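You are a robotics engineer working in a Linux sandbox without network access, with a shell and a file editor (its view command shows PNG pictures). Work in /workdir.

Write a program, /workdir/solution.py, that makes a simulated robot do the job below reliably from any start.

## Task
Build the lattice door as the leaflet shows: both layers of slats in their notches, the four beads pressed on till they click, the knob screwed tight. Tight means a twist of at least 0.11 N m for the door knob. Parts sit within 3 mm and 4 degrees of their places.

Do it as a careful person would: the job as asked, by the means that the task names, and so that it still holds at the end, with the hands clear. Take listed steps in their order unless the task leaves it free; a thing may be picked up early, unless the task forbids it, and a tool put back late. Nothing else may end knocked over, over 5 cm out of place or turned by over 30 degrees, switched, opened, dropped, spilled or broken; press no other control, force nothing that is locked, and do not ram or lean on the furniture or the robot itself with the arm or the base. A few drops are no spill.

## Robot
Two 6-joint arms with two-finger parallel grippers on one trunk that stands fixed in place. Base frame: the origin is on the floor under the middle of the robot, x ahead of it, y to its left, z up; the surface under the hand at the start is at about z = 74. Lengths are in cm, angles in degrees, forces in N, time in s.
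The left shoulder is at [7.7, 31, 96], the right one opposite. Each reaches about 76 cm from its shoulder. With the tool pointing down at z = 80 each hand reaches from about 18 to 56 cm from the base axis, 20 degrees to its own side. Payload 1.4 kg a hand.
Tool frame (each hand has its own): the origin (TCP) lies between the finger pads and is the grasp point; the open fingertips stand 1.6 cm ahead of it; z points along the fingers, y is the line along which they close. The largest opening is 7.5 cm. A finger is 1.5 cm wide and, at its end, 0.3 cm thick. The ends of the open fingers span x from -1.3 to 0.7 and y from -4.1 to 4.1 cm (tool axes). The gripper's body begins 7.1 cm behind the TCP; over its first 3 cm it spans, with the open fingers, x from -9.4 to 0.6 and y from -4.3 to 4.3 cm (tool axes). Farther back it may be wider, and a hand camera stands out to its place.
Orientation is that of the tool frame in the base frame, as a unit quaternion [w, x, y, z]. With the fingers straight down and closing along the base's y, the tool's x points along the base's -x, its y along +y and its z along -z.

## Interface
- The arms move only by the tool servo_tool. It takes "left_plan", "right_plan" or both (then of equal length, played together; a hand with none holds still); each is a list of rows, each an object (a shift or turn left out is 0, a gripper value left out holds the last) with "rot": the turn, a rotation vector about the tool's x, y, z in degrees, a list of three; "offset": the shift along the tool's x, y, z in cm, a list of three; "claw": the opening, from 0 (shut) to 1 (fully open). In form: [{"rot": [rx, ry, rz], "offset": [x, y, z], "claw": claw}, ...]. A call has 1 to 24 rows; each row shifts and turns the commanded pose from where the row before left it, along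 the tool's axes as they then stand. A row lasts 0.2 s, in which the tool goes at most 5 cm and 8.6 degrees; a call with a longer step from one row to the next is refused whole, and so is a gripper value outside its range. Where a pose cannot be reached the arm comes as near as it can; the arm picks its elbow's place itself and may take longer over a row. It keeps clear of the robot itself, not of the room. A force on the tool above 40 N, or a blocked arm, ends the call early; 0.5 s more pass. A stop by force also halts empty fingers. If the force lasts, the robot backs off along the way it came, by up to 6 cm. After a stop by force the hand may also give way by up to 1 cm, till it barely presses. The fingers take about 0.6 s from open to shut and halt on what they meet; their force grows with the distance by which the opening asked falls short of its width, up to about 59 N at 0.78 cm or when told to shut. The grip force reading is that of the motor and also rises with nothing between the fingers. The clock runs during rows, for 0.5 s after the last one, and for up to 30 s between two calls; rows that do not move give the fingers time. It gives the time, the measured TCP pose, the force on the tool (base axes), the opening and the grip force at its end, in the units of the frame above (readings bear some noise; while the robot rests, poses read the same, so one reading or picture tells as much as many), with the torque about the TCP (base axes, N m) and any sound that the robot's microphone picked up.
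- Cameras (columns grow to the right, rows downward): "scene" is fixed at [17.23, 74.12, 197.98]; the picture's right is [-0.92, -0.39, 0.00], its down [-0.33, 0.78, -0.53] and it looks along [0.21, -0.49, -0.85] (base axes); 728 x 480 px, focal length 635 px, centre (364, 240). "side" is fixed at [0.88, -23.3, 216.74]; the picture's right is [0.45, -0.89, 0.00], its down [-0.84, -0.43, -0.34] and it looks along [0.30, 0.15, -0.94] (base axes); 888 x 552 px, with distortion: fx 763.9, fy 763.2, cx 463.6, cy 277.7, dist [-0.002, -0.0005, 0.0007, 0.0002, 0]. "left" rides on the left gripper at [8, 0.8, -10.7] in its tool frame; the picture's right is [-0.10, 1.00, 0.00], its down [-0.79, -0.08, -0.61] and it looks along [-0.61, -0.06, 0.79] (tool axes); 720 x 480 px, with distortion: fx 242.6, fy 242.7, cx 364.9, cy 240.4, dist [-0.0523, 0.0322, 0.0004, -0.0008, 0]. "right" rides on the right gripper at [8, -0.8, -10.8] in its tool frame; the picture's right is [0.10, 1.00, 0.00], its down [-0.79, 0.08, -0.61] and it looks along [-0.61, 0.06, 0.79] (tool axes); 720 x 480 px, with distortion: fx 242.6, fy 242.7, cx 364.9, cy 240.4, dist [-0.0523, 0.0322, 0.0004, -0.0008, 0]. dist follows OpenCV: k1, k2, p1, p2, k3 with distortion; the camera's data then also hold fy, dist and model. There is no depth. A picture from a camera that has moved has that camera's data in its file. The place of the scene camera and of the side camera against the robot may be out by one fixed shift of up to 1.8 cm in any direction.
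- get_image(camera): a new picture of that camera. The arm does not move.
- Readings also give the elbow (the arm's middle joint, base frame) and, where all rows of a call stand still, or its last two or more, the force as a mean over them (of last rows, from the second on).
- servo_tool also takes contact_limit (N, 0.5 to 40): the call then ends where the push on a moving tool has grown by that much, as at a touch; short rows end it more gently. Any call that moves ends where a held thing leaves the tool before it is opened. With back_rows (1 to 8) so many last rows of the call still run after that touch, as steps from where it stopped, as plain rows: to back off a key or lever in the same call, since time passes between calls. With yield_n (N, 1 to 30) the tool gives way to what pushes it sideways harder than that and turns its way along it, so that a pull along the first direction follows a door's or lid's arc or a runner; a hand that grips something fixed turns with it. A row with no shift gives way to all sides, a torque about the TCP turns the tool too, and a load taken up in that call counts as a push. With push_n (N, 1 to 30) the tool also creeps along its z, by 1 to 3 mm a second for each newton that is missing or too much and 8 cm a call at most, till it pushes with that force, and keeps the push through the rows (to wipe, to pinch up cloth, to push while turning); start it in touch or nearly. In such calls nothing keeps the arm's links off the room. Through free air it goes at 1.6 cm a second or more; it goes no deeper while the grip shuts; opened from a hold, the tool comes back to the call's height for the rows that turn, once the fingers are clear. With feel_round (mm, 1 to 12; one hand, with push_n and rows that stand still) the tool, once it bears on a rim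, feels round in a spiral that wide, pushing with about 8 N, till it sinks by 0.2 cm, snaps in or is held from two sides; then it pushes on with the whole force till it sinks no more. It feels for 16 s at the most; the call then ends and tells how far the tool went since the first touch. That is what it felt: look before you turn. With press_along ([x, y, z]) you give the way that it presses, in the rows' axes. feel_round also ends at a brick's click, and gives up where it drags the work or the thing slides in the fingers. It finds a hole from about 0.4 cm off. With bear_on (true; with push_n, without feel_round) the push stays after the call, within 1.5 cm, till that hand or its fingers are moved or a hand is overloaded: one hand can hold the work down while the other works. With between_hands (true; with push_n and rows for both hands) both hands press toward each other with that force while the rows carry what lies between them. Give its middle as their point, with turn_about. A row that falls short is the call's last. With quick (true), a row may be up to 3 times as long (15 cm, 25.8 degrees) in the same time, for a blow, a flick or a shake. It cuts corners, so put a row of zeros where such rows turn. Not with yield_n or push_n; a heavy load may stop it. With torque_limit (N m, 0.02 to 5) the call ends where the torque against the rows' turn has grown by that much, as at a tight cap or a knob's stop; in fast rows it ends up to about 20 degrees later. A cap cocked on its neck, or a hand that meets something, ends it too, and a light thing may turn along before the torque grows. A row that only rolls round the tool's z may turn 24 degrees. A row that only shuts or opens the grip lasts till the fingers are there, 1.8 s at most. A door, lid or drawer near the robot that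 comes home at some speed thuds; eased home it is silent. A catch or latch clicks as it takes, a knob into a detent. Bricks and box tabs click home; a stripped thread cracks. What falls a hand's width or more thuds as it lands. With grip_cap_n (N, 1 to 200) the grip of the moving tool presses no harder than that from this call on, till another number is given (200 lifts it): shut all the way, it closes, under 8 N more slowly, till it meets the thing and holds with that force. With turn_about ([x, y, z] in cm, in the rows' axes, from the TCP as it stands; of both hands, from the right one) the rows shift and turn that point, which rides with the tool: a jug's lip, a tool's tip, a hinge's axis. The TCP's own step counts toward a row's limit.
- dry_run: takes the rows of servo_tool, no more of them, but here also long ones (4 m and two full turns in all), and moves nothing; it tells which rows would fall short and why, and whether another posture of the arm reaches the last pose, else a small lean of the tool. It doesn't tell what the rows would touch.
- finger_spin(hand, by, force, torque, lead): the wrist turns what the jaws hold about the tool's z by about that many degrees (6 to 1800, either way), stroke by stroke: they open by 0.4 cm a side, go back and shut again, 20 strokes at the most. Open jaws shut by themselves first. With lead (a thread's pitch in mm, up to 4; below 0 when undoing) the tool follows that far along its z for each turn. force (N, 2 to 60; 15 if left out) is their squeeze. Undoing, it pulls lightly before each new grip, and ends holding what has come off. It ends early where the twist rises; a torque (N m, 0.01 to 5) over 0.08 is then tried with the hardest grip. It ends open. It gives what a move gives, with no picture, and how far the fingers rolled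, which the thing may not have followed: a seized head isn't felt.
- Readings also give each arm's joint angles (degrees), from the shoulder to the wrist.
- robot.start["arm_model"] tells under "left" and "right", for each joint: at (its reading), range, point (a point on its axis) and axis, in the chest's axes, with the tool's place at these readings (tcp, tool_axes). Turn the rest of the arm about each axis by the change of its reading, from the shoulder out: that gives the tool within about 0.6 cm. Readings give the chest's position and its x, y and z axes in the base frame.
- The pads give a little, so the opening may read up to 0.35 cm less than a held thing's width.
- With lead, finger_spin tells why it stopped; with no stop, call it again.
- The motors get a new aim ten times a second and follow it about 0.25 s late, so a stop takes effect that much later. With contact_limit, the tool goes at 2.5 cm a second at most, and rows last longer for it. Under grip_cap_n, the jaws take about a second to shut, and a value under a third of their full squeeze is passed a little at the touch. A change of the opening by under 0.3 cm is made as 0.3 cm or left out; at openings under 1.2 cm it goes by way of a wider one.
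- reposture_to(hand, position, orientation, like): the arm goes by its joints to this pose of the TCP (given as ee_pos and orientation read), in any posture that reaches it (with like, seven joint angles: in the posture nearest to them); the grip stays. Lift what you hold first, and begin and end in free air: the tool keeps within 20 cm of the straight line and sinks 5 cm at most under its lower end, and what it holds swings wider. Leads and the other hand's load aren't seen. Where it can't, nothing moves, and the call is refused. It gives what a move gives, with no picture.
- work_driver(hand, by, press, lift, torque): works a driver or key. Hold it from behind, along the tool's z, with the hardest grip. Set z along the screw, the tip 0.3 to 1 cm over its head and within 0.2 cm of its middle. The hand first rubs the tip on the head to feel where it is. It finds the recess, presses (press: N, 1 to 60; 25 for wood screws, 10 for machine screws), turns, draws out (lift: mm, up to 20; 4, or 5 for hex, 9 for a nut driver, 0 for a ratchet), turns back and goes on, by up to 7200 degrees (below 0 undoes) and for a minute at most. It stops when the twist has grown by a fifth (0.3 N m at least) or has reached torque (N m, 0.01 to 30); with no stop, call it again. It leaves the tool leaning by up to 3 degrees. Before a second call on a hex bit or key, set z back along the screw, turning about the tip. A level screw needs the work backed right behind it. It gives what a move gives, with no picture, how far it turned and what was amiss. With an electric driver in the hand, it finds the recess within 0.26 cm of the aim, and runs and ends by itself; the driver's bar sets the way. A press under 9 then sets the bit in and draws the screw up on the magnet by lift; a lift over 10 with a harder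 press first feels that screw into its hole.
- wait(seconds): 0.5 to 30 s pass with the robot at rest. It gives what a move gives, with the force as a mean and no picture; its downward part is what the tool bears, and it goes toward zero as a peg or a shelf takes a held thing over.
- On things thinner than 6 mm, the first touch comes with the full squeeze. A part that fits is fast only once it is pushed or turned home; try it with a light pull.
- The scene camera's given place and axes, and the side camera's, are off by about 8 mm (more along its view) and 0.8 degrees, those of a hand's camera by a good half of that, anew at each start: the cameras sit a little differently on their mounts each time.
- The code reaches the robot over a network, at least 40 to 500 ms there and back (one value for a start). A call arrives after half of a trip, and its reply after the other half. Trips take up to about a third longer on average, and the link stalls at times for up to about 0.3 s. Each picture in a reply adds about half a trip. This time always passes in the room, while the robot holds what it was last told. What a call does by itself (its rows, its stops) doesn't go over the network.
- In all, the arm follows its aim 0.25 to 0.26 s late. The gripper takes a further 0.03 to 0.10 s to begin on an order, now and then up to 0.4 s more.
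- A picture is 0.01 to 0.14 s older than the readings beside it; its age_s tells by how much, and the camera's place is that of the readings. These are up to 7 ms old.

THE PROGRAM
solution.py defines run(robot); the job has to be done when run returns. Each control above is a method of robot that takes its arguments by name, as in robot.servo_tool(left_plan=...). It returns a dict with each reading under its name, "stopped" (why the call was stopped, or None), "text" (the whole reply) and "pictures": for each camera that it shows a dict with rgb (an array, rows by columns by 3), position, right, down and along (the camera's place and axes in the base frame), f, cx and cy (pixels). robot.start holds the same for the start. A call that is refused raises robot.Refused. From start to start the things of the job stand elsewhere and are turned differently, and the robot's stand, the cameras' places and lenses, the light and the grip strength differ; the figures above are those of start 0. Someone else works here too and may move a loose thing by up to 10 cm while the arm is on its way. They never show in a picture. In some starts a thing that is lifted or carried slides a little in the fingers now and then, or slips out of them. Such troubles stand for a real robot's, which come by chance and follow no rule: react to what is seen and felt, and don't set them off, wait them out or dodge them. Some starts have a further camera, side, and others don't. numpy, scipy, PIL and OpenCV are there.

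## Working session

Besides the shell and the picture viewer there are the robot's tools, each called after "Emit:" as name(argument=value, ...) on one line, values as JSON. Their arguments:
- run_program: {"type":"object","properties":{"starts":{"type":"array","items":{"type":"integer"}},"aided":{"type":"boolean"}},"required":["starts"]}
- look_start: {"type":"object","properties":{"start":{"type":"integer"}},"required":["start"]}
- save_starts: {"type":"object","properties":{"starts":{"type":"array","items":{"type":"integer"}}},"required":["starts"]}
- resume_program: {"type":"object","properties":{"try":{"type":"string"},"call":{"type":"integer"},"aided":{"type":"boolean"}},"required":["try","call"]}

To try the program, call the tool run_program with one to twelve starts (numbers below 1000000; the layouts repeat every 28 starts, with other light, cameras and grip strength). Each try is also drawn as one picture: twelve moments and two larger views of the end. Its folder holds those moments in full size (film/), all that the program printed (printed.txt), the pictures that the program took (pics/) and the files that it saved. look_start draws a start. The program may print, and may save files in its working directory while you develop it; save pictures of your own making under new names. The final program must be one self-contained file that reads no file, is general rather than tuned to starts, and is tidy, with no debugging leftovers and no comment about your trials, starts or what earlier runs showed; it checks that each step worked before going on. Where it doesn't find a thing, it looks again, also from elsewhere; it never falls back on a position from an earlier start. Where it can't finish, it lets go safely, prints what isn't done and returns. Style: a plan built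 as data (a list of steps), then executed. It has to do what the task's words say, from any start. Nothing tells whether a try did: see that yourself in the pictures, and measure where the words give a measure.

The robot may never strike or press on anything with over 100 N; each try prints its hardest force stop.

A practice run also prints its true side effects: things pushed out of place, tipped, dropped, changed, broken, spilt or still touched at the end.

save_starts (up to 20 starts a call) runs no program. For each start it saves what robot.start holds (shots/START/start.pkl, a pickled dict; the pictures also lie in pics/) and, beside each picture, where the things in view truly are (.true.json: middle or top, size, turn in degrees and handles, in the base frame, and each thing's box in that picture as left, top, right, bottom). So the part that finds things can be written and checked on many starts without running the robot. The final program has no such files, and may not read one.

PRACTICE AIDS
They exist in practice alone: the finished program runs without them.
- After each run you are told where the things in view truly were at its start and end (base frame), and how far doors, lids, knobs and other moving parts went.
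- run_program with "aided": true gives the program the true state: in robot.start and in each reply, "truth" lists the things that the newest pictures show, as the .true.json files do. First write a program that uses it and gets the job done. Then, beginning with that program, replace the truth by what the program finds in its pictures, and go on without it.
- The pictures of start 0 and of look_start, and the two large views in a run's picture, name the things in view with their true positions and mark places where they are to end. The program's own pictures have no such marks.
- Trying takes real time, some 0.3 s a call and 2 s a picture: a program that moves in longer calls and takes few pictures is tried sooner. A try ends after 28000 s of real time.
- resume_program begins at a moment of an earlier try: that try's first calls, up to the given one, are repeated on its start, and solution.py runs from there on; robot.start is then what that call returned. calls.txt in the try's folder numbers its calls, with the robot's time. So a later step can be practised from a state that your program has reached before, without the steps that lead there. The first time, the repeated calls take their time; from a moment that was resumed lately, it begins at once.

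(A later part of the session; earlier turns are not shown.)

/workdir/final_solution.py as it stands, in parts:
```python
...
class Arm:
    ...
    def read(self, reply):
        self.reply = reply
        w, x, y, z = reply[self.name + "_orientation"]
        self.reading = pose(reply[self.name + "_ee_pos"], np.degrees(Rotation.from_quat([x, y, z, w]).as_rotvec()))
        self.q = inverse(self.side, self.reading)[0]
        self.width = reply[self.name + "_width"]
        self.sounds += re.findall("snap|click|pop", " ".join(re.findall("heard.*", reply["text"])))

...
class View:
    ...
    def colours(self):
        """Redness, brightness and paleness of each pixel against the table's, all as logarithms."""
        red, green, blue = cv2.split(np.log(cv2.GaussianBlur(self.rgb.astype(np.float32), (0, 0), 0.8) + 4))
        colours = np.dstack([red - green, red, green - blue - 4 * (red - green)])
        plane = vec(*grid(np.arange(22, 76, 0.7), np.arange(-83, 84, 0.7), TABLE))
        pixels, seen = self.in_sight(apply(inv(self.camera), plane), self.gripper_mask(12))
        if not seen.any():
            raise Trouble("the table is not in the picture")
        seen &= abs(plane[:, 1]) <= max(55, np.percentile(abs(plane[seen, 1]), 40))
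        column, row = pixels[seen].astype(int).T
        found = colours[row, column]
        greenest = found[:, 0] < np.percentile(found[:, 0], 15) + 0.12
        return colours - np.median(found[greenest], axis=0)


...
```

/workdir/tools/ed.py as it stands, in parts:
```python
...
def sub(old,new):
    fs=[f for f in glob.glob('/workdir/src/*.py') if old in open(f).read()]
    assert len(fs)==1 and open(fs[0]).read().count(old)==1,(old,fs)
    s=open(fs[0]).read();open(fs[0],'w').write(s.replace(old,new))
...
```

```bash
cd /workdir && cat src/p6_job.py src/dev.py
```

```text
# ---------------------------------------------------------------- looking and handling

# Where the left hand looks from in a survey: x, y, z, yaw, lean. The right hand mirrors it.
SURVEY = [(28, 45, 95, 20, 0), (42, 50, 102, 20, 30), (42, 24, 102, -8, 30),
          (28, 22, 95, -15, 0), (28, 4, 95, -25, 0), (38, 4, 101, -20, 22)]
FURTHER_LOOKS = [(36, 36, 98, 0, 10), (32, 54, 97, -10, 10)]
# Close looks at the door for the calibration: distance short of its middle, z, yaw, lean, bank.
CLOSE_LOOKS = [(4, 86, 0, 20, 0), (10, 86, 60, 0, 0), (8, 88, 0, 10, 20), (10, 86, -60, 0, 0), (8, 88, 0, 10, -20), (10, 84, 0, 0, 0)]

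# What a hand holds: the part's kind and its pose in tool axes.
Load = namedtuple("Load", "kind pose")


def squared(held):
    """A part's pose in tool axes once the pads have squared it up between them."""
    across = held[:3, 1] * np.sign(held[1, 1])
    return pose(held[:3, 3] * [1, 0, 1], np.degrees(np.cross(across, (0, 1, 0)))) @ pose(-held[:3, 3]) @ held


def bar_score(fit, kind):
    """How well a bar fits, with extra weight on its +x end and the hole beside it."""
    marks = (fit.points[:, 0] > 0) & (abs(fit.points[:, 1]) < kind.size[1] / 2 - 0.01)
    return fit.score + 0.2 * fit.matched[marks].sum() / max(marks.sum(), 10)


class Bench:
    """The arms, and what they have found out about the door and the table."""

    def __init__(self, robot):
        self.sounds = []
        self.arms = [Arm(robot, name, self.sounds) for name in ("left", "right")]
        self.door, self.table = Door(), None
        self.unfinished = None
        self.fallen = None
        self.slides = 0

    @property
    def clicked(self):
        return self.sounds[-1:] in (["snap"], ["click"])

    @property
    def reach(self):
        return Reach(self.door, self.table)

    @property
    def chooser(self):
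        return Chooser(self.arms, self.reach)

    def swing(self, arm, goal, **options):
        load = arm.held and apply(arm.held.pose, spine(arm.held.kind))
        arm.move(self.reach.way(arm, arm.goal, goal, load), speed=4.5, **options)
        arm.recover_aim()

    def park(self, arm):
        if norm(twist(inv(arm.goal) @ PARK[arm.side])[:3]) > 4:
            self.swing(arm, PARK[arm.side])

    def travel(self, arm, goal, **options):
        """Takes a hand through free air to the goal, with the other one out of its way."""
        self.park(next(other for other in self.arms if other is not arm))
        self.swing(arm, goal, **options)

    def look_from(self, arm, goal, **options):
        self.travel(arm, goal, **options)
        return View(arm)

    def look_round(self, arm, looks=SURVEY, opening=MAX_OPENING):
        return [self.look_from(arm, hand_pose(x, y * arm.side, z, yaw * arm.side, lean), opening=opening)
                for x, y, z, yaw, lean in looks]

    def look_at(self, points, direction):
        """A close picture of these points by the nearer hand, slanting from this direction."""
        arm = self.chooser.nearer_arm(points.mean(0))
        return self.look_from(arm, self.chooser.outlook(arm, points, direction), opening=0)

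    def map_table(self, views):
        """Finds the parts in these pictures; if some are missing, looks behind the frame's rails and from elsewhere too."""
        self.table = Table(views, self.door)
        if len(self.table.parts) + len(self.door.filled) < len(PLACES):
            trace("SECOND SURVEY", len(self.table.parts))
            strip = vec(FRAME_SIZE / 2 + 2, np.linspace(-12, 12, 5), 0)
            sides = self.door.pose @ flat(0, 0, 0, [0, 90, 180, 270])
            further = [self.look_at(apply(side, strip), side[:3, 0]) for side in sides]
            further += [view for arm in self.arms for view in self.look_round(arm, FURTHER_LOOKS, opening=0)]
            self.table = Table(views + further, self.door, self.table.top)

    def facing_door(self, arm, short, z, yaw, lean, bank):
        """A pose on the line from the shoulder to the door's middle, short of it and within easy reach."""
        middle = self.door.pose[:3, 3]
        radius = min(norm((middle - shoulder(arm.side))[:2]) - short, 52 if lean > 15 else 46)
        return flat(*shoulder(arm.side)[:2], 0, azimuth_of(arm.side, middle)) @ hand_pose(radius, 0, z, yaw, lean, bank)

    def get_bearings(self):
        """Finds the door, calibrates both arms on it and surveys the table."""
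        sightings, strays, fingers, wide, close = [], [], [], [], []
        self.door.pose = None
        for arm in self.arms:
            arm.errors = USUAL_ERRORS

        def sight(view, fit):
            """Adds a picture to the calibration. Returns whether it agrees with the others."""
            if not is_door(fit) or len(fit.points) < 260:
                return False
            sightings.append((view.arm, view.q, inv(view.camera) @ fit.pose))
            where, misfits = calibrate(self.arms, sightings, fingers, self.door.pose)
            trace("sight", fit.score, len(fit.points), "misfit", misfits.mean(), misfits.max())
            agrees = misfits.max() < 0.55 and norm(view.arm.errors[16:]) < 0.9
            if not agrees:
                strays.append(sightings.pop())
                if len(strays) > 2 or not sightings:
                    raise Trouble("the door frame has moved")
                where, _ = calibrate(self.arms, sightings, fingers, self.door.pose)
            self.door.pose = where
            return agrees

        def look_closely(arm, look):
            close.append(self.look_from(arm, self.facing_door(arm, *look)))
            return sight(close[-1], self.door.fit(close[-1], self.door.pose))

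        for arm in self.arms:
            views = self.look_round(arm)
            fingers += [(arm, tip) for tip in map(locate_fingers, views) if tip is not None]
            view, fit = self.search_door(views[-3:])
            sight(view, fit)
            for look in CLOSE_LOOKS:
                look_closely(arm, look)
            for other in views[2:]:
                if other is not view:
                    sight(other, self.door.fit(other, self.door.pose))
            if sum(seer is arm for seer, _, _ in sightings) < 5:
                raise Trouble("the door frame is not seen well enough")
            wide += views
        # Both arms have met the door in one place only if the first still finds it there.
        if not any(look_closely(self.arms[0], look) for look in CLOSE_LOOKS[:2]):
            raise Trouble("the door frame has moved")
        self.door.pose = max(self.door.pose @ HALF_TURNS, key=lambda way: sum(self.door.stud_sign(view, way) for view in close))
        self.map_table(wide)
        trace("door", self.door.pose[:2, 3], yaw_of(self.door.pose), [arm.errors for arm in self.arms])

    def search_door(self, views):
        """Finds the door in these pictures. Returns the one that shows it best, and the fit."""
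        view, fit = max(((view, self.door.search(view)) for view in views), key=lambda pair: pair[1].matched.sum())
        turned = fit.pose @ flat(0, 0, 0, [0, 90, 180, 270])
        if self.door.pose is not None:
            turned = turned[[abs(yaw_of(inv(self.door.pose) @ turned)).argmin()]]
        fit = max((self.door.fit(view, guess) for guess in turned), key=lambda fit: fit.score)
        trace("door search", fit.score, len(fit.points), fit.pose[:3, 3], yaw_of(fit.pose))
        if not is_door(fit):
            raise Trouble("the door frame is not to be seen")
        self.door.pose = level(fit.pose)
        return view, fit

    def survey(self):
        """Looks over the whole table again."""
        left, right = (self.look_round(arm) for arm in self.arms)
        self.search_door(left[-2:] + right[-2:])
        self.map_table(left + right)

    def see_door(self, view, *covered):
        """The door's pose as this arm meets it here; these solids may hide some of it."""
        held = view.arm.held
        if held:
            covered += (apply(view.tool @ held.pose, corners(held.kind.size)),)
        fit = self.door.fit(view, self.door.pose, covered)
        trace("door fit", fit.score, len(fit.points), twist(inv(self.door.pose) @ fit.pose))
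        if not is_door(fit) or norm(apply(fit.pose, FRAME_BOX) - self.door.solid, axis=1).max() > 1.5:
            raise Trouble("the door frame is not where it was")
        self.door.pose = level(fit.pose)
        return fit.pose

    def see_load(self, view):
        """Measures how a bar lies in the fingers, and makes sure that it has not slid in them."""
        kind, held = view.arm.held
        fit_bar = partial(view.fit, hidden=view.gripper_mask(1), pivot=inv(held)[:3, 3])
        guess, edges, score = view.tool @ held, partial(bar_edges, kind), partial(bar_score, kind=kind)
        loosely, tightly = (0.6, 0.03, 0.4, 0.1, 6, 0.4), (0.3, 0.03, 0.02, 0.1, 0.2, 0.4)
        steady = fit_bar(edges, guess, tightly, (5, 3, 2))
        rough = fit_bar(partial(bar_outline, kind), guess, loosely, (24, 14, 8), by_colour=True).pose
        tipped = [fit_bar(edges, start, loosely, (8, 5, 3, 2)) for start in (guess, rough)]
        shifts = inv(held)[0, 3] - np.arange(kind.size[0] / 2, -kind.size[0] / 2, -0.5)
        shifted = [fit_bar(edges, guess @ pose((shift, 0, 0)), tightly, (5, 3, 2)) for shift in shifts if 1.5 < abs(shift) < 10]
        slid = max(tipped + shifted, key=score)
        trace("load fit", steady.score, twist(inv(guess) @ steady.pose)[[0, 2, 4]], "gain", float(score(slid) - score(steady)), twist(inv(guess) @ slid.pose)[[0, 2, 4]])
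        if score(slid) - score(steady) > 0.2 + 0.15 * self.slides:
            self.slides += 1
            view.arm.held = Load(kind, held @ pose(((inv(guess) @ slid.pose)[0, 3], 0, 0)))
            raise Trouble(f"the {kind.name} has slid in the fingers")
        view.arm.held = Load(kind, inv(view.tool) @ steady.pose)

    def sight_part(self, arm, part, origin, goal, opening):
        """Looks at a part from above the goal. Returns how far it is from where it was thought to be."""
        found = locate(self.look_from(arm, raised(goal, CARRY), opening=opening), part.kind, origin)
        if not found:
            raise Trouble(f"the {part.kind.name} is not where it was")
        part.kind, part.pose = found.kind, found.pose
        return found.pose @ inv(origin)

    def take(self, grasp):
        """Takes a part from the table. Returns False if it lies otherwise than the grasp expects."""
        arm, part, kind = grasp.arm, grasp.part, grasp.part.kind
        goal = grasp.origin @ grasp.tool
        change = self.sight_part(arm, part, grasp.origin, goal, kind.size[1] + GRIP_PLAY)
        if part.kind != kind or abs(yaw_of(change)) > 12 or self.reach.room(arm, change @ goal) < -0.6:
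            return False
        self.lower(arm, change @ goal)
        if arm.tool[2, 3] > goal[2, 3] + 0.62:
            raise Trouble(f"the fingers do not come down beside the {kind.name}")
        self.table.parts.remove(part)
        self.grip(arm, kind, part.pose)
        arm.move(lifting(part.solid) @ change @ goal, speed=2.5)
        if kind in BARS:
            self.see_load(View(arm))
        return True

    def lower(self, arm, goal):
        """Brings the open fingers down to the goal, making up for the joints' lag."""
        arm.move([raised(goal, 1.5)], speed=2.5, rest=0)
        arm.move([goal], speed=0.35)
        short = arm.tool[2, 3] - goal[2, 3]
        if short > 0.25:
            arm.move([raised(goal, -min(short, 0.8))], speed=0.3)

    def grip(self, arm, kind, where):
        held = squared(inv(arm.tool) @ where)
        arm.grip(0)
        if abs(arm.width + 0.15 - kind.size[1]) > 0.3:
            arm.grip(max(arm.width, kind.size[1]) + GRIP_PLAY)
            raise Trouble(f"the fingers missed the {kind.name}")
        arm.held = Load(kind, held)

    def release(self, arm):
        kind, arm.held = arm.held.kind, None
        arm.grip(kind.size[1] + GRIP_PLAY)

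    def rise(self, arm):
        arm.move([raised(arm.goal, max(TABLE + CARRY + 1.7 - arm.goal[2, 3], 0))], speed=2)

    def put_down(self, arm, spot):
        axes = dict(rests(arm.held.kind))[spot.kind]
        goal = spot.pose @ inv(arm.held.pose @ axes)
        self.travel(arm, raised(goal, CARRY))
        arm.move([raised(goal, 1)], speed=2, rest=0)
        arm.move([raised(goal, -0.25)], speed=0.4)
        self.table.parts.append(spot)
        self.release(arm)
        self.rise(arm)

    def drag(self, arm, start, shift, force):
        """Sets the shut fingertips down at start and moves them by the shift, pushing with the force."""
        arm.move([raised(start, 1.5)], speed=2, rest=0)
        arm.move([start], speed=0.35, rest=0)
        way = pose(np.linspace(0, 1, int(norm(shift)) + 2)[:, None] * shift) @ start
        pushes = [arm.bearing(tool, apply(tool, [(0, 0, TIP)]), force * (1 if index else np.array([0, 0, 1])))
                  for index, tool in enumerate(way)]
        arm.follow(pushes, speed=0.9, rest=2)
        arm.move([pose(-0.5 * unit(shift)) @ arm.tool], speed=1)
        self.rise(arm)

    def rake(self, part):
        """Pushes a part that no hand can take as it lies."""
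        touch, origin = self.chooser.raking(part), part.pose
        if not touch:
            raise Trouble(f"the {part.kind.name} is out of reach")
        trace("RAKE", touch.arm.name, part.kind, touch.cost, touch.tool[:3, 3], touch.tool[:3, 2], touch.shift)
        tip = apply(touch.tool, (0, 0, TIP))
        down = 1.2 * (tip[2] < TABLE + 0.5)
        change = self.sight_part(touch.arm, part, origin, touch.tool, 0)
        self.drag(touch.arm, pose(apply(change, tip) - tip) @ touch.tool, touch.shift, down * (unit(touch.shift) - (0, 0, 1)))
        self.survey()

    def fetch(self, place):
        """Gets the part for a place into a hand that can bring it there. Returns the grasp."""
        for _ in range(8):
            chooser = self.chooser
            part = chooser.part_for(place)
            grasp = chooser.direct(part, place, chooser.others(part)) or chooser.transfer(part, place)
            trace("=====", place.name, place.pose[:2, 3], part.kind.name, part.pose[:2, 3], *([grasp.cost, grasp.arm.name, twist(grasp.tool @ pose(turn=(180, 0, 0)))] if grasp else []), *(["SPOT", grasp.spot.kind.name, grasp.spot.pose[:2, 3], yaw_of(grasp.spot.pose)] if grasp and grasp.spot else []))
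            if not grasp:
                self.rake(part)
            elif self.take(grasp):
                if not grasp.spot:
                    return grasp
                self.put_down(grasp.arm, grasp.spot)
        raise Trouble(f"no hand can bring a {place.kind.name} to its place")

    def empty_hands(self):
        """Lifts the hands and sets down what they still hold."""
        for arm in self.arms:
            arm.follow([])
            if arm.held and abs(arm.width + 0.15 - arm.held.kind.size[1]) > 0.4:
                self.fallen = Part(arm.held.kind, arm.tool @ arm.held.pose)
                self.release(arm)
            if norm(twist(inv(arm.aim) @ arm.reading)[:3]) > 12:
                arm.lose_aim()
            self.rise(arm)
            if arm.held:
                chooser, kind = self.chooser, arm.held.kind
                others = chooser.others(None)
                _, spot = chooser.putting(arm, kind, inv(arm.held.pose), *chooser.spots(kind, None, others), others)
                self.put_down(arm, spot)

    def retrieve(self, fallen):
        """Looks for a bar that has fallen, and moves it to a free spot if it lies on the door or on other parts."""
        where = level(fallen.pose)
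        around = apply(where, np.vstack([spine(fallen.kind), circle(8, 8)]))
        views = [self.look_at(around, side * where[:3, 1]) for side in (1, -1)]
        part = locate_fallen(views, fallen, self.door, self.table.parts)
        if not part or self.chooser.others(None)[footprint(part.solid)].min() > 0:
            return
        grasp = self.chooser.retrieving(part)
        if grasp:
            goal = grasp.origin @ grasp.tool
            trace("RETRIEVE", grasp.arm.name, grasp.cost, goal[:3, 3])
            self.travel(grasp.arm, raised(goal, CARRY - 3), opening=part.kind.size[1] + 1.8)
            self.lower(grasp.arm, goal)
            self.fallen = part
            self.grip(grasp.arm, part.kind, grasp.origin)
            self.fallen = None
            grasp.arm.move([raised(goal, CARRY - 1)], speed=2)
            self.empty_hands()

    def regain(self):
        """After a trouble, brings the parts back to the table and looks it over."""
        self.empty_hands()
        fallen, self.fallen = self.fallen, None
        if fallen and fallen.kind not in KNOBS:
            self.retrieve(fallen)
        if self.table:
            self.survey()

    def withdraw(self):
        self.empty_hands()
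        for arm in self.arms:
            self.park(arm)
import pickle, builtins, time as _time, traceback
np.set_printoptions(precision=2,suppress=True,linewidth=220)
_lf=[None]
def trace(*a):
    if _lf[0] is None:_lf[0]=open('log.txt','w')
    builtins.print(*[('%.2f'%x if isinstance(x,float) else x) for x in a],file=_lf[0],flush=True)
def remark(reply):
    keys=('time_s','left_','right_','chest','truth')
    t=[l for l in reply['text'].split('\n') if l.strip() and not l.startswith(keys) and 'joints allow' not in l]
    return ' | '.join(t)[:400]
_n=[0];TRUTH=[None]
def keep(view):
    _n[0]+=1;view.number=_n[0]
    d={k:v for k,v in view.__dict__.items() if k not in('arm','rgb')}
    d.update(name=view.arm.name,errors=view.arm.errors.copy(),truth=view.arm.reply.get('truth'),held=view.arm.held and (tuple(view.arm.held[0]),view.arm.held[1]))
    with open('views.pkl','ab') as f: pickle.dump(d,f)
    trace('view',_n[0],view.arm.name)
def truth(job,arm,place):
    if 'truth' not in arm.robot.start:return
    arm.follow([]);T=arm.reply.get('truth')
    if not T:return
    f=[t for t in T if t['name']=='door frame']
    if not f:return
    f=f[0];F=flat(*f['centre'][:2],74,f['yaw'])@pose((-.35,0,0))@place.pose
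    c=[t for t in T if place.kind.name in t['name']]
    if not c:return
    t=min(c,key=lambda t:norm(t['centre']-F[:3,3]))
    trace('TRUTH',place.name,apply(inv(F),t['centre'])-[0,0,place.kind.size[2]/2],'yaw',float(wrap(t['yaw']-yaw_of(F),90)),'tilt',t['tilt'],'z',t['foot_top_z'],'frame',f['centre'],f['yaw'])
def checkpoint(job,name):
    d=dict(held=[a.held and (tuple(a.held[0]),a.held[1]) for a in job.arms],doubt=[a.aim_doubt for a in job.arms],errors=[a.errors for a in job.arms],aims=[a.aim for a in job.arms],door=job.door.pose,filled=len(job.door.filled),
           table={k:v for k,v in job.table.__dict__.items() if k!='parts'},parts=[(tuple(p.kind),p.pose) for p in job.table.parts])
    pickle.dump(d,open(f'cp_{name}.pkl','wb'));trace('CHECKPOINT',name,'call',CALLS[0],'t',max(a.reply['time_s'] for a in job.arms))
def restore(job,path):
    d=pickle.load(open(path,'rb'))
    for a,e,m in zip(job.arms,d['errors'],d['aims']):a.errors=e;a.aim=m
    for a,h,u in zip(job.arms,d.get('held',[None]*2),d.get('doubt',[0,0])):a.held=h and Load(Kind(*h[0]),h[1]);a.aim_doubt=u
    job.door.pose=d['door'];[job.door.add(p) for p in PLACES[:d['filled']]]
    job.table=Table.__new__(Table);job.table.__dict__.update(d['table']);job.table.parts=[Part(Kind(*k),p) for k,p in d['parts']]
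CALLS=[0]
class Counted:
    def __init__(s,r):s.r=r;s.start=r.start;s.Refused=r.Refused
    def __getattr__(s,n):
        def f(**k):
            CALLS[0]+=1;r=getattr(s.r,n)(**k)
            h=re.findall('heard.*',r.get('text',''))
            if h:trace('HEARD',CALLS[0],' '.join(h)[:120])
            if r.get('stopped'):trace('STOPPED',CALLS[0],str(r['stopped'])[:160])
            return r
        return f


RESUME=None
def resume(bench):
    if not RESUME:return 0
    restore(bench,f'/workdir/runs/{RESUME[0]}/cp_{RESUME[1]}.pkl');return RESUME[1]+1
DROPS=[]
def test_drop(seat):
    i=PLACES.index(seat.place)
    if i not in DROPS:return
    DROPS.remove(i);r=np.random.default_rng(int(seat.arm.reply['time_s']*10));a=seat.arm
    g=seat.goal(up=CARRY-seat.place.pose[2,3]);p=g[:3,3]
    way=seat.bench.reach.way(a,a.goal,g);seat.bench.park(next(o for o in seat.bench.arms if o is not a))
    k=max(1,len(way)-1-r.integers(0,3));a.move(way[:k],speed=4.5)
    a.grip(4);a.follow([]);T=a.reply.get('truth') or []
    trace('TESTDROP',a.tool[:3,3],[(t['centre'],t['yaw'],t['tilt']) for t in T if t['name']==seat.place.kind.name and norm(np.array(t['centre'][:2])-a.tool[:2,3])<14])
    raise Trouble('test drop')
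```

```bash
cd /workdir && cat src/p7_steps.py src/p8_plan.py
```

```text
# ---------------------------------------------------------------- the steps

class Seat:
    """A place as one arm meets it with a part in its fingers. A bar's near end is its +x end."""

    def __init__(self, bench, place):
        self.bench, self.place, self.grasp = bench, place, bench.fetch(place)
        self.arm, self.correction = self.grasp.arm, np.eye(4)
        self.door = bench.door.pose
        test_drop(self)

    @property
    def pose(self):
        return self.door @ self.place.pose @ self.grasp.turn

    def ends(self, where):
        return apply(where, vec(np.array([1, -1]) * anchor(self.place.kind), 0, 0))

    def misses(self):
        """How far the near and the far end are from their places, as the readings give it."""
        return self.ends(inv(self.pose) @ self.arm.tool @ self.arm.held.pose) - self.ends(np.eye(4))

    def goal(self, **how):
        return self.pose @ tilted(self.place, **how) @ inv(self.arm.held.pose)

    def pushing(self, near=(0, 0, 0), far=0.0, **how):
        """The goal at which the near end pushes with this force, and the far end down with that."""
        forces = [self.pose[:3, :3] @ near, (0, 0, -far)]
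        return self.arm.bearing(self.goal(**how) @ self.correction, self.ends(self.pose @ tilted(self.place, **how)), forces)

    def hover(self, up, **how):
        """Brings the part to this height over the seat, and measures there both the part and the door."""
        self.bench.travel(self.arm, self.goal(up=CARRY - self.place.pose[2, 3], **how))
        self.arm.move([self.goal(up=up, **how)], speed=2)
        view = View(self.arm)
        if self.place.kind != KNOB:
            self.bench.see_load(view)
        self.door = self.bench.see_door(view)

    def settle(self, up, **how):
        """Comes down to this height in steps that make up for the joints' lag."""
        self.correction = np.eye(4)
        for above in (0.6, 0.35, 0.15, 0):
            goal = self.goal(up=up + above, **how)
            self.arm.move([goal @ self.correction], speed=0.5)
            if above:
                self.correction = self.correction @ nudge(0.7 * twist(inv(self.arm.tool) @ goal))
        trace("settled", (self.misses() - self.ends(tilted(self.place, up=up, **how)) + self.ends(np.eye(4))).ravel())

    def drop_far_end(self, near, rim, sunk):
        """Bears the far end down on its rim and sways it till it drops in. Returns whether the bar is down."""
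        for widest in (2, 3.5):
            swings = np.interp(range(21), [0, 5, 15, 20], [0, widest, -widest, 0])
            self.arm.move([self.pushing(near, 2, rise=rim)], speed=0.5)
            trace("far on rim", self.misses().ravel())
            self.arm.move([self.pushing(near, 2, rise=rim, swing=swing) for swing in swings] + [self.pushing((0, 0, -2), 1.5)], speed=0.5)
            trace("far swayed", widest, self.misses().ravel())
            if self.misses()[:, 2].max() < sunk or self.bench.clicked:
                return True
        return False

    def let_go(self):
        self.arm.move([self.pushing((0, 0, -0.5), 0.5)], speed=0.5, rest=0)
        self.bench.unfinished = self
        self.bench.release(self.arm)
        self.bench.rise(self.arm)

    def visible_top(self, eye):
        points, directions = bar_top(self.place.kind, eye)
        in_door = self.place.pose @ self.grasp.turn
        seen = self.bench.door.open_to(apply(in_door, eye), apply(in_door, points))
        return points[seen], directions[seen]

    def is_filled(self):
        """Looks from both sides whether both ends of a bar's top lie where they should."""
        kind, points, matched, aside = self.place.kind, [], [], []
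        self.door = self.bench.door.pose
        for side in (1, -1):
            outlook = self.bench.chooser.outlook(self.arm, apply(self.pose, spine(kind)), side * self.pose[:3, 1])
            view = self.bench.look_from(self.arm, outlook)
            self.door = self.bench.see_door(view)
            fit = view.fit(self.visible_top, self.pose, (0.08, 0.06, 0.03, 0.3, 0.1, 0.2), (3, 2), view.gripper_mask())
            points.extend(fit.points[:, 0])
            matched.extend(fit.matched)
            aside.extend(abs(self.ends(inv(self.pose) @ fit.pose)[:, 1]))
        ends = [np.compress(np.multiply(points, end) > kind.size[0] / 6, matched) for end in (1, -1)]
        trace("CHECK", [(len(end), round(float(end.mean()), 2)) for end in ends if len(end)], np.array(aside))
        return max(aside) < 0.28 and all(end.sum() > 0.62 * max(len(end), 15) for end in ends)

    def take_back(self):
        """Takes a part that does not lie as it should off the door."""
        kind, goal = self.place.kind, self.pose @ self.grasp.tool
        self.bench.travel(self.arm, raised(goal, CARRY - 1), opening=kind.size[1] + 1.6)
        self.bench.lower(self.arm, goal)
        self.bench.unfinished, self.bench.fallen = None, Part(kind, self.pose)
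        self.bench.grip(self.arm, kind, self.pose)
        self.bench.fallen = None
        self.bench.rise(self.arm)

    def finish(self):
        truth(self.bench, self.arm, self.place)
        self.bench.unfinished, self.bench.slides = None, 0
        for arm in self.bench.arms:
            arm.caution = 0.0
        self.bench.door.add(self.place)


def insert_slat(seat):
    """Slides a slat's near end along its notch's outer wall into the notch, then drops the far end into the other."""
    place, arm = seat.place, seat.arm
    depth = FRAME_TOP - place.pose[2, 3]
    back, outward = (3.3, 0) if place.kind == LONG_SLAT else (0.9, seat.grasp.turn[1, 1])
    ready, low = dict(back=back, aside=-0.45 * outward, rise=1.6), dict(up=depth - 0.75, rise=1.6)
    for _ in range(3):
        seat.hover(depth + 1.0, **ready)
        seat.settle(depth + 0.25, **ready)
        arm.move([seat.pushing(up=low["up"], **ready), seat.pushing((0, 1.6 * outward, 0), back=0.7 * back, **low)]
                 + [seat.pushing((2, outward + sway, 0), **low) for sway in (0.5, -0.5, -outward)], speed=0.5)
        along, _, up = seat.misses()[0]
        trace("near end", seat.misses().ravel())
        if along > -0.4 and up < depth - 0.35 and seat.drop_far_end((1.5, 0, -2), depth, 0.25):
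            return seat.let_go()
        arm.move([seat.pushing(up=depth + 1.0, rise=1.0)], speed=0.7)
    raise Trouble(f"the {place.name} does not drop into its notches")


def lay_slat(bench, place):
    if not bench.unfinished:
        insert_slat(Seat(bench, place))
    seat = bench.unfinished
    if not seat.is_filled():
        truth(bench, seat.arm, place)
        seat.take_back()
        raise Trouble(f"the {place.name} does not lie in its notches")
    seat.finish()


# Where a hole is tried, round the spot at which its pin or stud was seen.
SEARCH = np.vstack([np.zeros(3), circle(0.2, 4), circle(0.4, 8)])[:, :2]


def thread_bead(seat):
    """Rubs a bead's near hole onto its pin, then drops the far hole onto the other."""
    arm, pin = seat.arm, PIN_TOP - FRAME_TOP
    squeezed = seat.place.kind == SHORT_BEAD
    seat.bench.sounds.clear()
    seat.hover(2, rise=0.9)
    for x, y in SEARCH:
        seat.settle(pin + 0.3, back=x + 0.3 * squeezed, aside=y, rise=0.9)
        on_pin = dict(aside=y, up=pin - 0.2, rise=0.9)
        rubs = [(0.5, 0), (0.5, 1.3), (0.5, -1.3), (-0.5, 1), (-0.5, -1), (0, 0)]
        arm.move([seat.pushing((0, 0, -1.8), back=x + 0.3 * squeezed, **on_pin)]
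                 + [seat.pushing((ahead + 0.7 * squeezed, aside, -1.8), back=x, **on_pin) for ahead, aside in rubs], speed=0.4)
        trace("near pin", x, y, seat.misses().ravel())
        if seat.drop_far_end((0.7 * squeezed, 0, -2), pin - 0.3, 0.5):
            return seat.let_go()
        arm.move([seat.pushing(up=2)], speed=0.5)
    raise Trouble(f"the {seat.place.name} does not find its pins")


def press_home(bench, place, along):
    """Presses on a bead with the shut fingertips, harder and harder till it clicks."""
    bead = bench.door.pose @ place.pose
    tip = apply(bead, (along, 0, place.kind.size[2]))
    touch = cheapest(bench.chooser.touching(arm, tip, np.zeros(3), 40) for arm in bench.arms)
    if not touch:
        return
    view = bench.look_from(touch.arm, raised(touch.tool, 4.5), opening=0)
    arm, tool = touch.arm, bench.see_door(view, apply(bead, corners(place.kind.size))) @ place.pose @ inv(bead) @ touch.tool
    arm.move([raised(tool, 1)], speed=2, rest=0)
    for force in (3, 12, 16, 20, 24, 28, 32):
        stopped = arm.follow([arm.bearing(tool, apply(tool, [(0, 0, TIP)]), (0, 0, -force))], speed=0.4, rest=2)
        trace("press", force, twist(inv(tool) @ arm.tool), arm.reply[arm.name + "_ft_force"], bench.sounds)
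        if stopped or bench.clicked:
            break
    arm.move([raised(tool, 1)], speed=1.5)
    bench.rise(arm)


def press_bead(bench, place):
    if not bench.unfinished:
        thread_bead(Seat(bench, place))
    seat = bench.unfinished
    for along in (0, 5, -5):
        if not bench.clicked:
            press_home(bench, place, along)
    if bench.clicked:
        return seat.finish()
    seat.door = bench.door.pose
    seat.take_back()
    raise Trouble(f"the {place.name} does not click")


STROKE, TIGHT_TWIST, TURNING_GRIP = [-45, -15, 15, 45], 0.24, 48


def set_knob(seat):
    """Feels for the frame's top, then tries spot after spot till the knob sinks onto its stud.
    Returns the pose that the pads should have there."""
    arm = seat.arm
    seat.hover(2)
    beside = seat.door @ pose((STUD[0], 3, FRAME_TOP)) @ seat.grasp.turn @ inv(arm.held.pose)
    arm.move([raised(beside, 1.8), raised(beside, -0.9)], speed=0.5, rest=2)
    sunk = seat.misses()[:, 2].mean() + 0.72
    trace("frame top", sunk - .72)
    arm.move([raised(beside, 2), seat.goal(up=2)], speed=1)
    for x, y in SEARCH:
        seat.settle(1.15, back=x, aside=y)
        stirring = [(dx, dy, -0.3) for dx, dy, _ in circle(1, 6)] + [(0, 0, -1)]
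        for rubs in ([(0, 0, -0.3)], stirring, stirring):
            arm.move([seat.pushing(back=x + dx, aside=y + dy, up=up) for dx, dy, up in rubs], speed=0.4)
            trace("feel", x, y, seat.misses().mean(0))
            if seat.misses()[:, 2].mean() < sunk:
                over = seat.pushing()
                over[:3, 3] = apply(arm.tool, (arm.held.pose[0, 3], 0, 0))
                return over
        arm.move([seat.pushing(up=2)], speed=0.4)
    raise Trouble("the knob does not find its stud")


def turn_knob(arm, over):
    """Turns the knob stroke by stroke with the pads at this pose, which keeps the fingertips above the bead beside it.
    Returns whether the knob got tight."""
    def arc(start, end, press=0.0):
        angles = np.linspace(start, end, round(abs(end - start) / 7.5) + 1)[1:]
        return pose(shift - (0, 0, press)) @ over @ flat(0, 0, 0, angles) @ inv(PADS)

    shift = vec(*(arm.goal @ PADS - over)[:2, 3], 0.2)
    twists, stops = [0.0], [0] + STROKE[-2:]
    for stroke in range(45):
        arm.follow([], opening=0, grip_cap_n=TURNING_GRIP)
        if abs(arm.width + 0.15 - KNOB.size[1]) > 0.3:
            return False
        for start, end in zip(stops, stops[1:]):
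            arm.move(arc(start, end, 0.9 * (stroke < 2 and end < STROKE[-1])))
            twists.append(arm.reply[arm.name + "_ft_torque"][2])
            if twists[-1] > 1.7 * TIGHT_TWIST or min(twists[-2:]) > TIGHT_TWIST:
                trace("tight", np.array(twists[-4:]), twist(inv(over) @ arm.tool @ PADS))
                return True
        trace("stroke", stroke, np.array(twists[-3:]), twist(inv(over) @ arm.tool @ PADS), shift)
        arm.grip(KNOB.size[1] + 0.9)
        shift[2] += max(over[2, 3] - 0.3 - arm.tool[2, 3], 0)
        arm.move(arc(STROKE[-1], STROKE[0]))
        for _ in range(4):
            miss, stops = (raised(over, -0.1) - arm.tool @ PADS)[:3, 3], STROKE
            if norm(miss[:2]) > 1.5:
                return False
            shift += 0.5 * miss
            if norm(miss) < 0.35:
                break
            trace("recentre", miss)
            arm.move(arc(0, STROKE[0])[-1:])
    return False


def screw_knob(bench, place):
    """Sets the knob on its stud, or takes hold of it there again, and turns it till it is tight."""
    seat = bench.unfinished
    if seat and not any(part.kind in KNOBS for part in bench.table.parts):
        seat.door = bench.door.pose
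        view = bench.look_from(seat.arm, raised(seat.pose @ seat.grasp.tool, CARRY - FRAME_TOP), opening=KNOB.size[1] + 1.6)
        seat.door = bench.see_door(view)
        over = raised(seat.pose @ seat.grasp.tool @ PADS, 0.5)
        bench.lower(seat.arm, over @ inv(PADS))
    else:
        seat = Seat(bench, place)
        over = set_knob(seat)
        bench.unfinished, seat.arm.held = seat, None
    truth(bench, seat.arm, place)
    tight = turn_knob(seat.arm, over)
    seat.arm.follow([], opening=KNOB.size[1] + 2, grip_cap_n=200)
    bench.rise(seat.arm)
    if not tight:
        raise Trouble("the knob does not get tight")
    seat.finish()


def shove_door(bench, shift):
    """Clears the door's way, then moves it with shut fingers: from its window while that is empty."""
    door = bench.door
    way = np.vstack([door.solid, door.solid + shift * (1 + 2 / norm(shift))])
    for part in list(bench.table.parts):
        if (footprint(way, 1) & footprint(part.solid)).any():
            trace("IN THE WAY", part.kind.name, part.pose[:2, 3])
            grasp = bench.chooser.transfer(part, None, way)
            if not grasp:
                return bench.rake(part)
            if not bench.take(grasp):
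                return None
            bench.put_down(grasp.arm, grasp.spot)
    face = -FRAME_SIZE / 2 if door.filled else WINDOW / 2
    tip = door.pose[:3, 3] + (face - 2.8) * unit(shift) + (0, 0, 0.6)
    touch = cheapest(bench.chooser.touching(arm, tip, shift * (1 + 2 / norm(shift)), 36) for arm in bench.arms)
    if not touch:
        raise Trouble("no hand can move the door frame")
    trace("SHOVE", shift, touch.arm.name, touch.cost, touch.tool[:3, 0], touch.tool[:3, 2])
    bench.see_door(bench.look_from(touch.arm, raised(touch.tool, CARRY), opening=0))
    bench.drag(touch.arm, touch.tool, touch.shift, 6 * unit(shift) - (0, 0, 2) if door.filled else 3 * unit(shift))
    return bench.survey()


def station_door(bench):
    """Draws the frame toward the robot or pushes it off, so that the hands reach all its places."""
    for _ in range(6):
        door, table = bench.door, bench.table
        x, outward = door.pose[0, 3], door.axis_toward((1, 0, 0))
        edge = MAP_X[table.top[:, cells(door.pose[:3, 3])[1]].argmax()]
        excess = x - max(edge + 12.5, 41)
        lack = min(39.5 - x, table.to_tall[footprint(door.solid)].min() - 3)
        if excess < 3 and lack < 2:
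            return
        shove_door(bench, outward * (lack if lack >= 2 else -excess))


def bring_stud_near(bench):
    """Shifts the door, first sideways and then toward the robot, till a hand can turn the knob on its stud."""
    for _ in range(6):
        chooser, door, table = bench.chooser, bench.door, bench.table

        def strain_at(shift):
            return min(chooser.placing(arm, KNOB_PLACE, pose(shift) @ door.pose).min() for arm in bench.arms)

        if np.isfinite(strain_at(np.zeros(3))):
            return
        options = []
        for aside, nearer in zip(*grid(np.arange(-32, 33, 2), np.arange(0, 13, 2))):
            shifts = aside * door.axis_toward((0, 1, 0)), nearer * door.axis_toward((-1, 0, 0))
            moved = door.solid + sum(shifts)
            if table.to_edge[cells(moved.mean(0))] > 7.5 and table.to_tall[cells(moved)].min() > 3:
                options.append((strain_at(sum(shifts)) + abs(aside) / 6 + nearer, shifts[0 if aside else 1]))
        cost, shift = min(options, key=lambda option: option[0], default=(np.inf, None))
        trace("STUD", cost, shift)
        if np.isinf(cost):
            break
        shove_door(bench, shift)
    raise Trouble("no hand can reach the stud")




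# ---------------------------------------------------------------- the plan

Step = namedtuple("Step", "name action")
PLAN = ([Step("find the frame and the parts", Bench.get_bearings), Step("bring the frame within reach", station_door)]
        + [Step(f"lay one {place.name}", partial(lay_slat, place=place)) for place in LOWER_SLATS + UPPER_SLATS]
        + [Step(f"press on one {place.name}", partial(press_bead, place=place)) for place in LONG_BEADS + SHORT_BEADS]
        + [Step("bring the stud within reach", bring_stud_near),
           Step("screw the knob tight", partial(screw_knob, place=KNOB_PLACE))])
ATTEMPTS = 10


def carry_out(step, bench, troubles):
    """Does a step, looking afresh after each trouble. Returns whether it worked."""
    for attempt in range(ATTEMPTS):
        try:
            if attempt:
                bench.regain()
            step.action(bench)
            return True
        except troubles as trouble:
            print(f"{step.name}: {trouble}")
            trace("TROUBLE", step.name, traceback.format_exc()[-600:])
    return False


def run(robot):
    bench, troubles = Bench(Counted(robot)), (Trouble, robot.Refused, LookupError, ValueError, cv2.error)
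    first = resume(bench)
    for index, step in enumerate(PLAN):
        if index < first: continue
        if not carry_out(step, bench, troubles):
            print("Not done:", "; ".join(step.name for step in PLAN[index:]))
            break
        checkpoint(bench, index)
    else:
        print("The lattice door is built.")
    carry_out(Step("clear the hands", Bench.withdraw), bench, troubles)
```

```bash
cd /workdir && cat tools/off.py && cat exp/mos.py && cat exp/mos3.py && cat exp/edge.py && cat build.sh && cat tools/ed.py
```

```text
import glob,pickle,json,sys,time
for f in sorted(glob.glob('/workdir/src/p*.py')): exec(compile(open(f).read(),f,'exec'))
np.set_printoptions(precision=2,suppress=True,linewidth=220)
def trace(*a):print(*[('%.2f'%x if isinstance(x,float) else x) for x in a])
def keep(v):pass
class FakeArm(Arm):
    def __init__(s,name):
        s.name=name;s.side=1 if name=='left' else -1;s.errors=USUAL_ERRORS;s.held=None;s.caution=0
class U(pickle.Unpickler):
    def find_class(s,m,n):
        if m in('<run_path>','__main__'):return globals()[n]
        return super().find_class(m,n)
def load(run,only=None,own=False):
    arms={h:FakeArm(h) for h in('left','right')}
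    files=sorted([f for f in glob.glob(run+'/pics/*.png') if not f.split('/')[-1].startswith('000')],key=lambda f:int(f.split('/')[-1].split('_')[0]))
    n=sum(1 for l in open(run+'/log.txt') if l.startswith('view '));files=files[-n:]
    out=[];f=open(run+'/views.pkl','rb')
    for p in files:
        try:d=U(f).load()
        except EOFError:break
        if only and d['number'] not in only: continue
        v=View.__new__(View);v.__dict__.update(d);v.rgb=cv2.imread(p)[...,::-1].copy();v.file=p
        if own: v.arm=FakeArm(d['name']);v.arm.errors=d['errors']
        else: v.arm=arms[d['name']]
        out.append(v)
    return list(arms.values()),out
def things(n): return json.load(open(f'/workdir/shots/{n%28}/pics/000_scene.true.json'))['things']
def true_door(n):
    t=things(n)[0];return flat(*t['centre'][:2],74,t['yaw'])@pose((-.35,0,0))
def show(v,sc=2): return cv2.resize(v.rgb[...,::-1],None,fx=sc,fy=sc,interpolation=cv2.INTER_CUBIC)
def dots(im,v,P,col=(255,255,0),sc=2):
    Pc=apply(inv(v.camera),np.reshape(P,(-1,3)))
    for u in v.project(Pc[(Pc[:,2]>.4*norm(Pc,axis=1))]): cv2.circle(im,tuple(((u+.5)*sc*16-8).astype(int)),12,col,-1,cv2.LINE_AA,4)
    return im
def drawfit(im,v,f,sc=2):
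    P=apply(f.pose,f.points);dots(im,v,P[f.matched],(255,255,0),sc);return dots(im,v,P[~f.matched],(255,0,255),sc)
exec(open('/workdir/tools/off.py').read())
import os
def trace(*a):pass
runs=sorted(r for r in glob.glob('/workdir/runs/0[34]*_start*') if os.path.exists(r+'/cp_0.pkl') and r.split('/')[-1][:3] in('034','035','036','038','039','040','042','046'))
for run in runs[int(sys.argv[1])::2]:
    try:
        L=open(run+'/log.txt').read().split('CHECKPOINT')[0]
        if 'TROUBLE' in L: continue
        arms,views=load(run,only=range(1,30))
        d=pickle.load(open(run+'/cp_0.pkl','rb'))
        for a,e in zip(arms,d['errors']):a.errors=e
        door=Door();door.pose=d['door']
        wide=[v for v in views if v.name=='left'][:6]+[v for v in views if v.name=='right'][:6]
        plate=corners((2*PLATE[0],2*PLATE[1],PLATE[2]),bottom=80)
        c,seen=mosaic(wide,[door.solid,plate])
        pickle.dump((c.astype(np.float32),seen,d['table']['to_edge'],d['parts']),open('/workdir/exp/mos/'+run.split('/')[-1]+'.pkl','wb'))
    except Exception as e: print(run,repr(e))
exec(open('/workdir/tools/off.py').read())
import re
G=[]
def trace(*a):
    if a[0]=='found':G.append((a[1],a[5]))
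old=dict(globals());src=open('/workdir/src_old8/p4_table.py').read();exec(src,old)
rng=np.random.default_rng(int(sys.argv[1]))
def same(found,parts):
    bars=[(k[0],p[:2,3]) for k,p in parts if Kind(*k) in BARS];found=[f for f in found if f.kind in BARS]
    return sum(not any(f.kind.name==n and norm(f.pose[:2,3]-c)<0.8 for f in found) for n,c in bars),len(found)-len(bars)
tot={'old':0,'new':0,'n':0}
for f in sorted(glob.glob('/workdir/exp/mos/*.pkl'))[int(sys.argv[1])::2]:
    c,seen,te,parts=pickle.load(open(f,'rb'))
    r=same([p for p in find_parts(c,seen,te>.5) if te[cells(p.pose[:3,3])]>1.6],parts)
    if r!=(0,0):print(f,'plain',r)
    # lay a slat against a bead
    P=[(Kind(*k),p) for k,p in parts]
    for trial in range(2):
        s=rng.choice([i for i,(k,p) in enumerate(P) if k in SLATS]);b=rng.choice([i for i,(k,p) in enumerate(P) if k in BEADS])
        new=P[b][1]@flat(rng.uniform(-6,6),2.15*rng.choice([-1,1]),0,0)
        m=footprint(Part(P[s][0],new).solid,0.3)
        if te[m].min()<1 or not seen[m].all() or any((footprint(Part(*P[i]).solid,1)&m).any() for i in range(len(P)) if i not in(s,b)):continue
        d=c.copy();d[footprint(Part(*P[s]).solid,.8)]=0
        src_=c[cells(apply(P[s][1]@inv(new),MAP_POINTS[m]))];d[m]=np.where((src_[:,:1]>d[m][:,:1]*.55),src_,d[m])
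        truth=[(tuple(k),new if i==s else p) for i,(k,p) in enumerate(P)]
        crop=(te>.5)&footprint(Part(*P[b]).solid,14);truth=[truth[s],truth[b]]
        g=len(G);a,bb=same(old['find_parts'](d,seen,crop),truth)[0],same(find_parts(d,seen,crop),truth)[0];del G[g:]
        tot['old']+=a>0;tot['new']+=bb>0;tot['n']+=1
print(tot)
for k in('slat','bead'):print(k,np.percentile([g for n,g in G if k in n],[0,1,5,50,100]))
exec(open('/workdir/tools/off.py').read())
run='/workdir/runs/046_start304'
arms,views=load(run)
d=pickle.load(open(run+'/cp_8.pkl','rb'))
for a,e in zip(arms,d['errors']):a.errors=e
door=Door();door.pose=d['door'];[door.add(p) for p in PLACES[:7]]
print(len(views),[(v.number,v.name,v.opening) for v in views])
wide=views[:6]+views[12:18]
def pic(vs):
    t=Table(vs,door,Table(wide,door).top);plate=corners((2*PLATE[0],2*PLATE[1],PLATE[2]),bottom=80)
    c,seen=mosaic(vs,[door.solid,plate])
    im=np.dstack([np.clip(c[...,1]*100+128,0,255)*seen,t.top*90,np.clip(c[...,0]*400,0,255)]).astype(np.uint8)
    for p in t.parts: cv2.polylines(im,[cv2.convexHull(np.stack(cells(p.solid)[::-1],-1).astype(np.int32))],True,(255,255,255))
    print([(p.kind.name,p.pose[:2,3]) for p in t.parts])
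    return cv2.resize(im,None,fx=2,fy=2,interpolation=cv2.INTER_NEAREST)
cv2.imwrite('/workdir/v/edge.png',np.vstack([pic(wide),pic(wide+views[25:29]+views[31:33]+views[35:37])]))
cv2.imwrite('/workdir/v/edge2.png',np.vstack([np.hstack([show(v,.7) for v in views[-8:-4]]),np.hstack([show(v,.7) for v in views[-4:]])]))
#!/bin/sh
# ./build.sh [RUN CP]
cd /workdir; cat src/p0_geometry.py src/dev.py src/p[1-8]*.py > solution.py
[ -n "$1" ] && echo "RESUME=('$1',$2)" >> solution.py
python3 -m py_compile solution.py && wc -l solution.py
import glob
def sub(old,new):
    fs=[f for f in glob.glob('/workdir/src/*.py') if old in open(f).read()]
    assert len(fs)==1 and open(fs[0]).read().count(old)==1,(old,fs)
    s=open(fs[0]).read();open(fs[0],'w').write(s.replace(old,new))
def between(start,end,new):
    fs=[f for f in glob.glob('/workdir/src/*.py') if start in open(f).read()];assert len(fs)==1,(start,fs)
    s=open(fs[0]).read();assert s.count(start)==1,start;i=s.index(start);j=s.index(end,i+1) if end else len(s);open(fs[0],'w').write(s[:i]+new+s[j:])
```

View /workdir/runs/047_start318/pics/007_left.png

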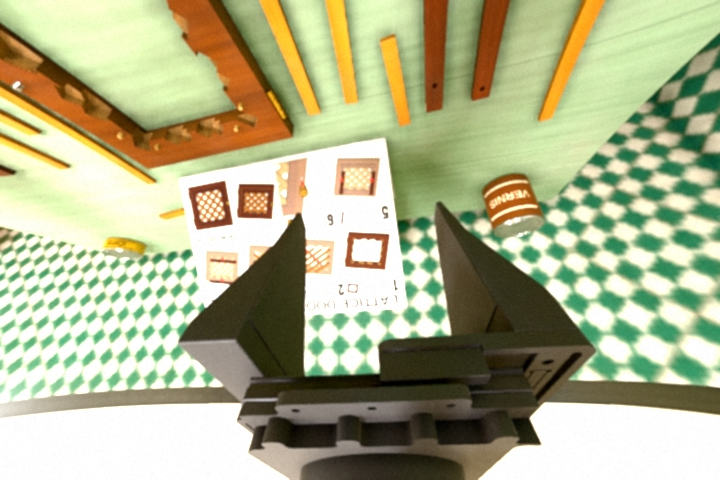

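```bash
cd /workdir && cat > exp/clip1.py <<'E'
import cv2,glob,numpy as np
# scatter of r-g against g-b for bright pixels, in several cameras
runs=['047_start318','047_start312','047_start313','047_start314','047_start315','047_start316','047_start317','047_start319']
tiles=[]
for r in runs:
  for h in('left','right'):
    fs=sorted(glob.glob(f'runs/{r}/pics/0*_{h}.png'))[1:13]
    H=np.zeros((200,260));C=H.copy()
    for f in fs:
        im=cv2.GaussianBlur(cv2.imread(f)[...,::-1].astype(np.float32),(0,0),.8)
        R,G,B=np.log(im+4).transpose(2,0,1)
        for m,T in(((im[...,0]>110)&(im[...,0]<246),H),((im[...,0]>=246),C)):
            T+=np.histogram2d((R-G)[m],(G-B)[m],bins=(200,260),range=((-.5,1.5),(-.3,2.3)))[0]
    t=np.dstack([np.log1p(H)*28,np.log1p(H)*28,np.log1p(C)*40]).clip(0,255).astype(np.uint8)[::-1].copy()
    for x in(0,1,2):cv2.line(t,(int((x+.3)*100),0),(int((x+.3)*100),199),(0,90,0))
    for y in(0,.5,1):cv2.line(t,(0,int(199-(y+.5)*100)),(259,int(199-(y+.5)*100)),(0,90,0))
    cv2.putText(t,r[-3:]+h[0],(2,14),0,.5,(255,255,255));tiles.append(t)
cv2.imwrite('v/clip1.png',np.vstack([np.hstack(tiles[i:i+4]) for i in range(0,16,4)]))
E
python3 exp/clip1.py
```

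```text
(no output)
```

View /workdir/v/clip1.png

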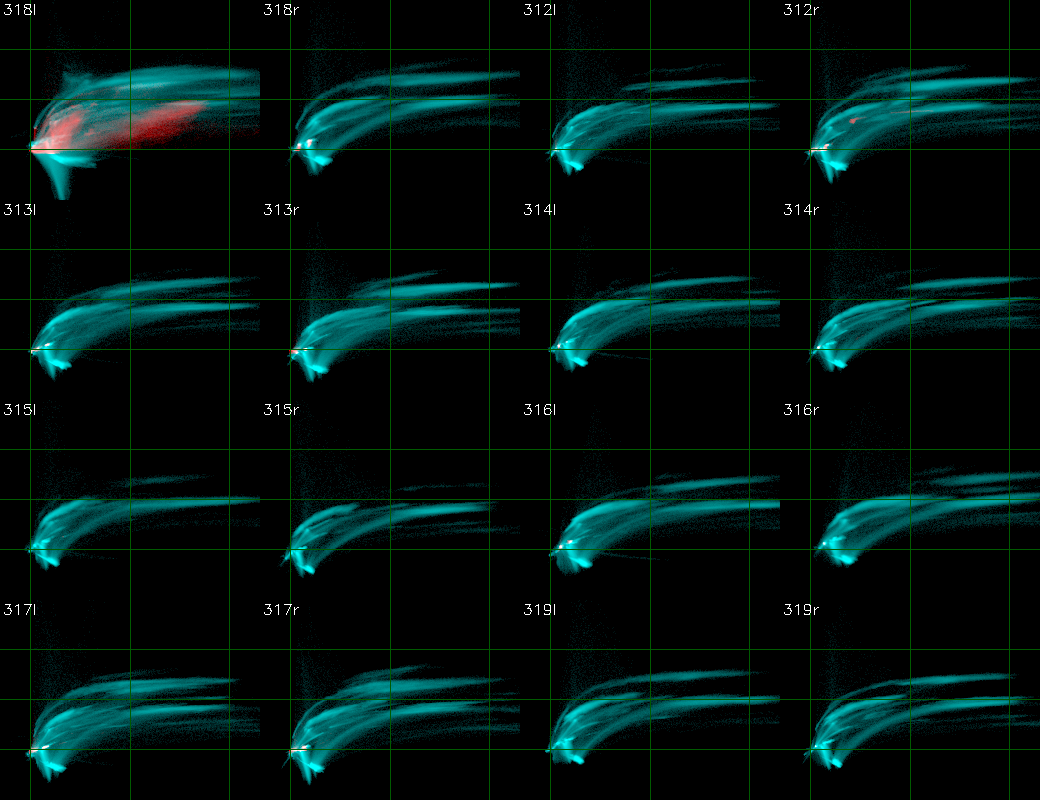

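```bash
cd /workdir && cp -r src src_old9 && cp final_solution.py final_047.py && python3 - <<'E'
exec(open('tools/ed.py').read())
sub('''        colours = np.dstack([red - green, red, green - blue - 4 * (red - green)])
''','''        # Where a bright picture cuts the red off, the lack of blue still tells how red the wood is.
        restored = np.where(red > np.log(248), np.interp(green - blue, [0.4, 0.9], [-0.1, 0.45]), red - green)
        colours = np.dstack([np.maximum(red - green, restored.astype(np.float32)), red, green - blue - 4 * (red - green)])
''')
E
./build.sh
```

```text
1999 solution.py
```

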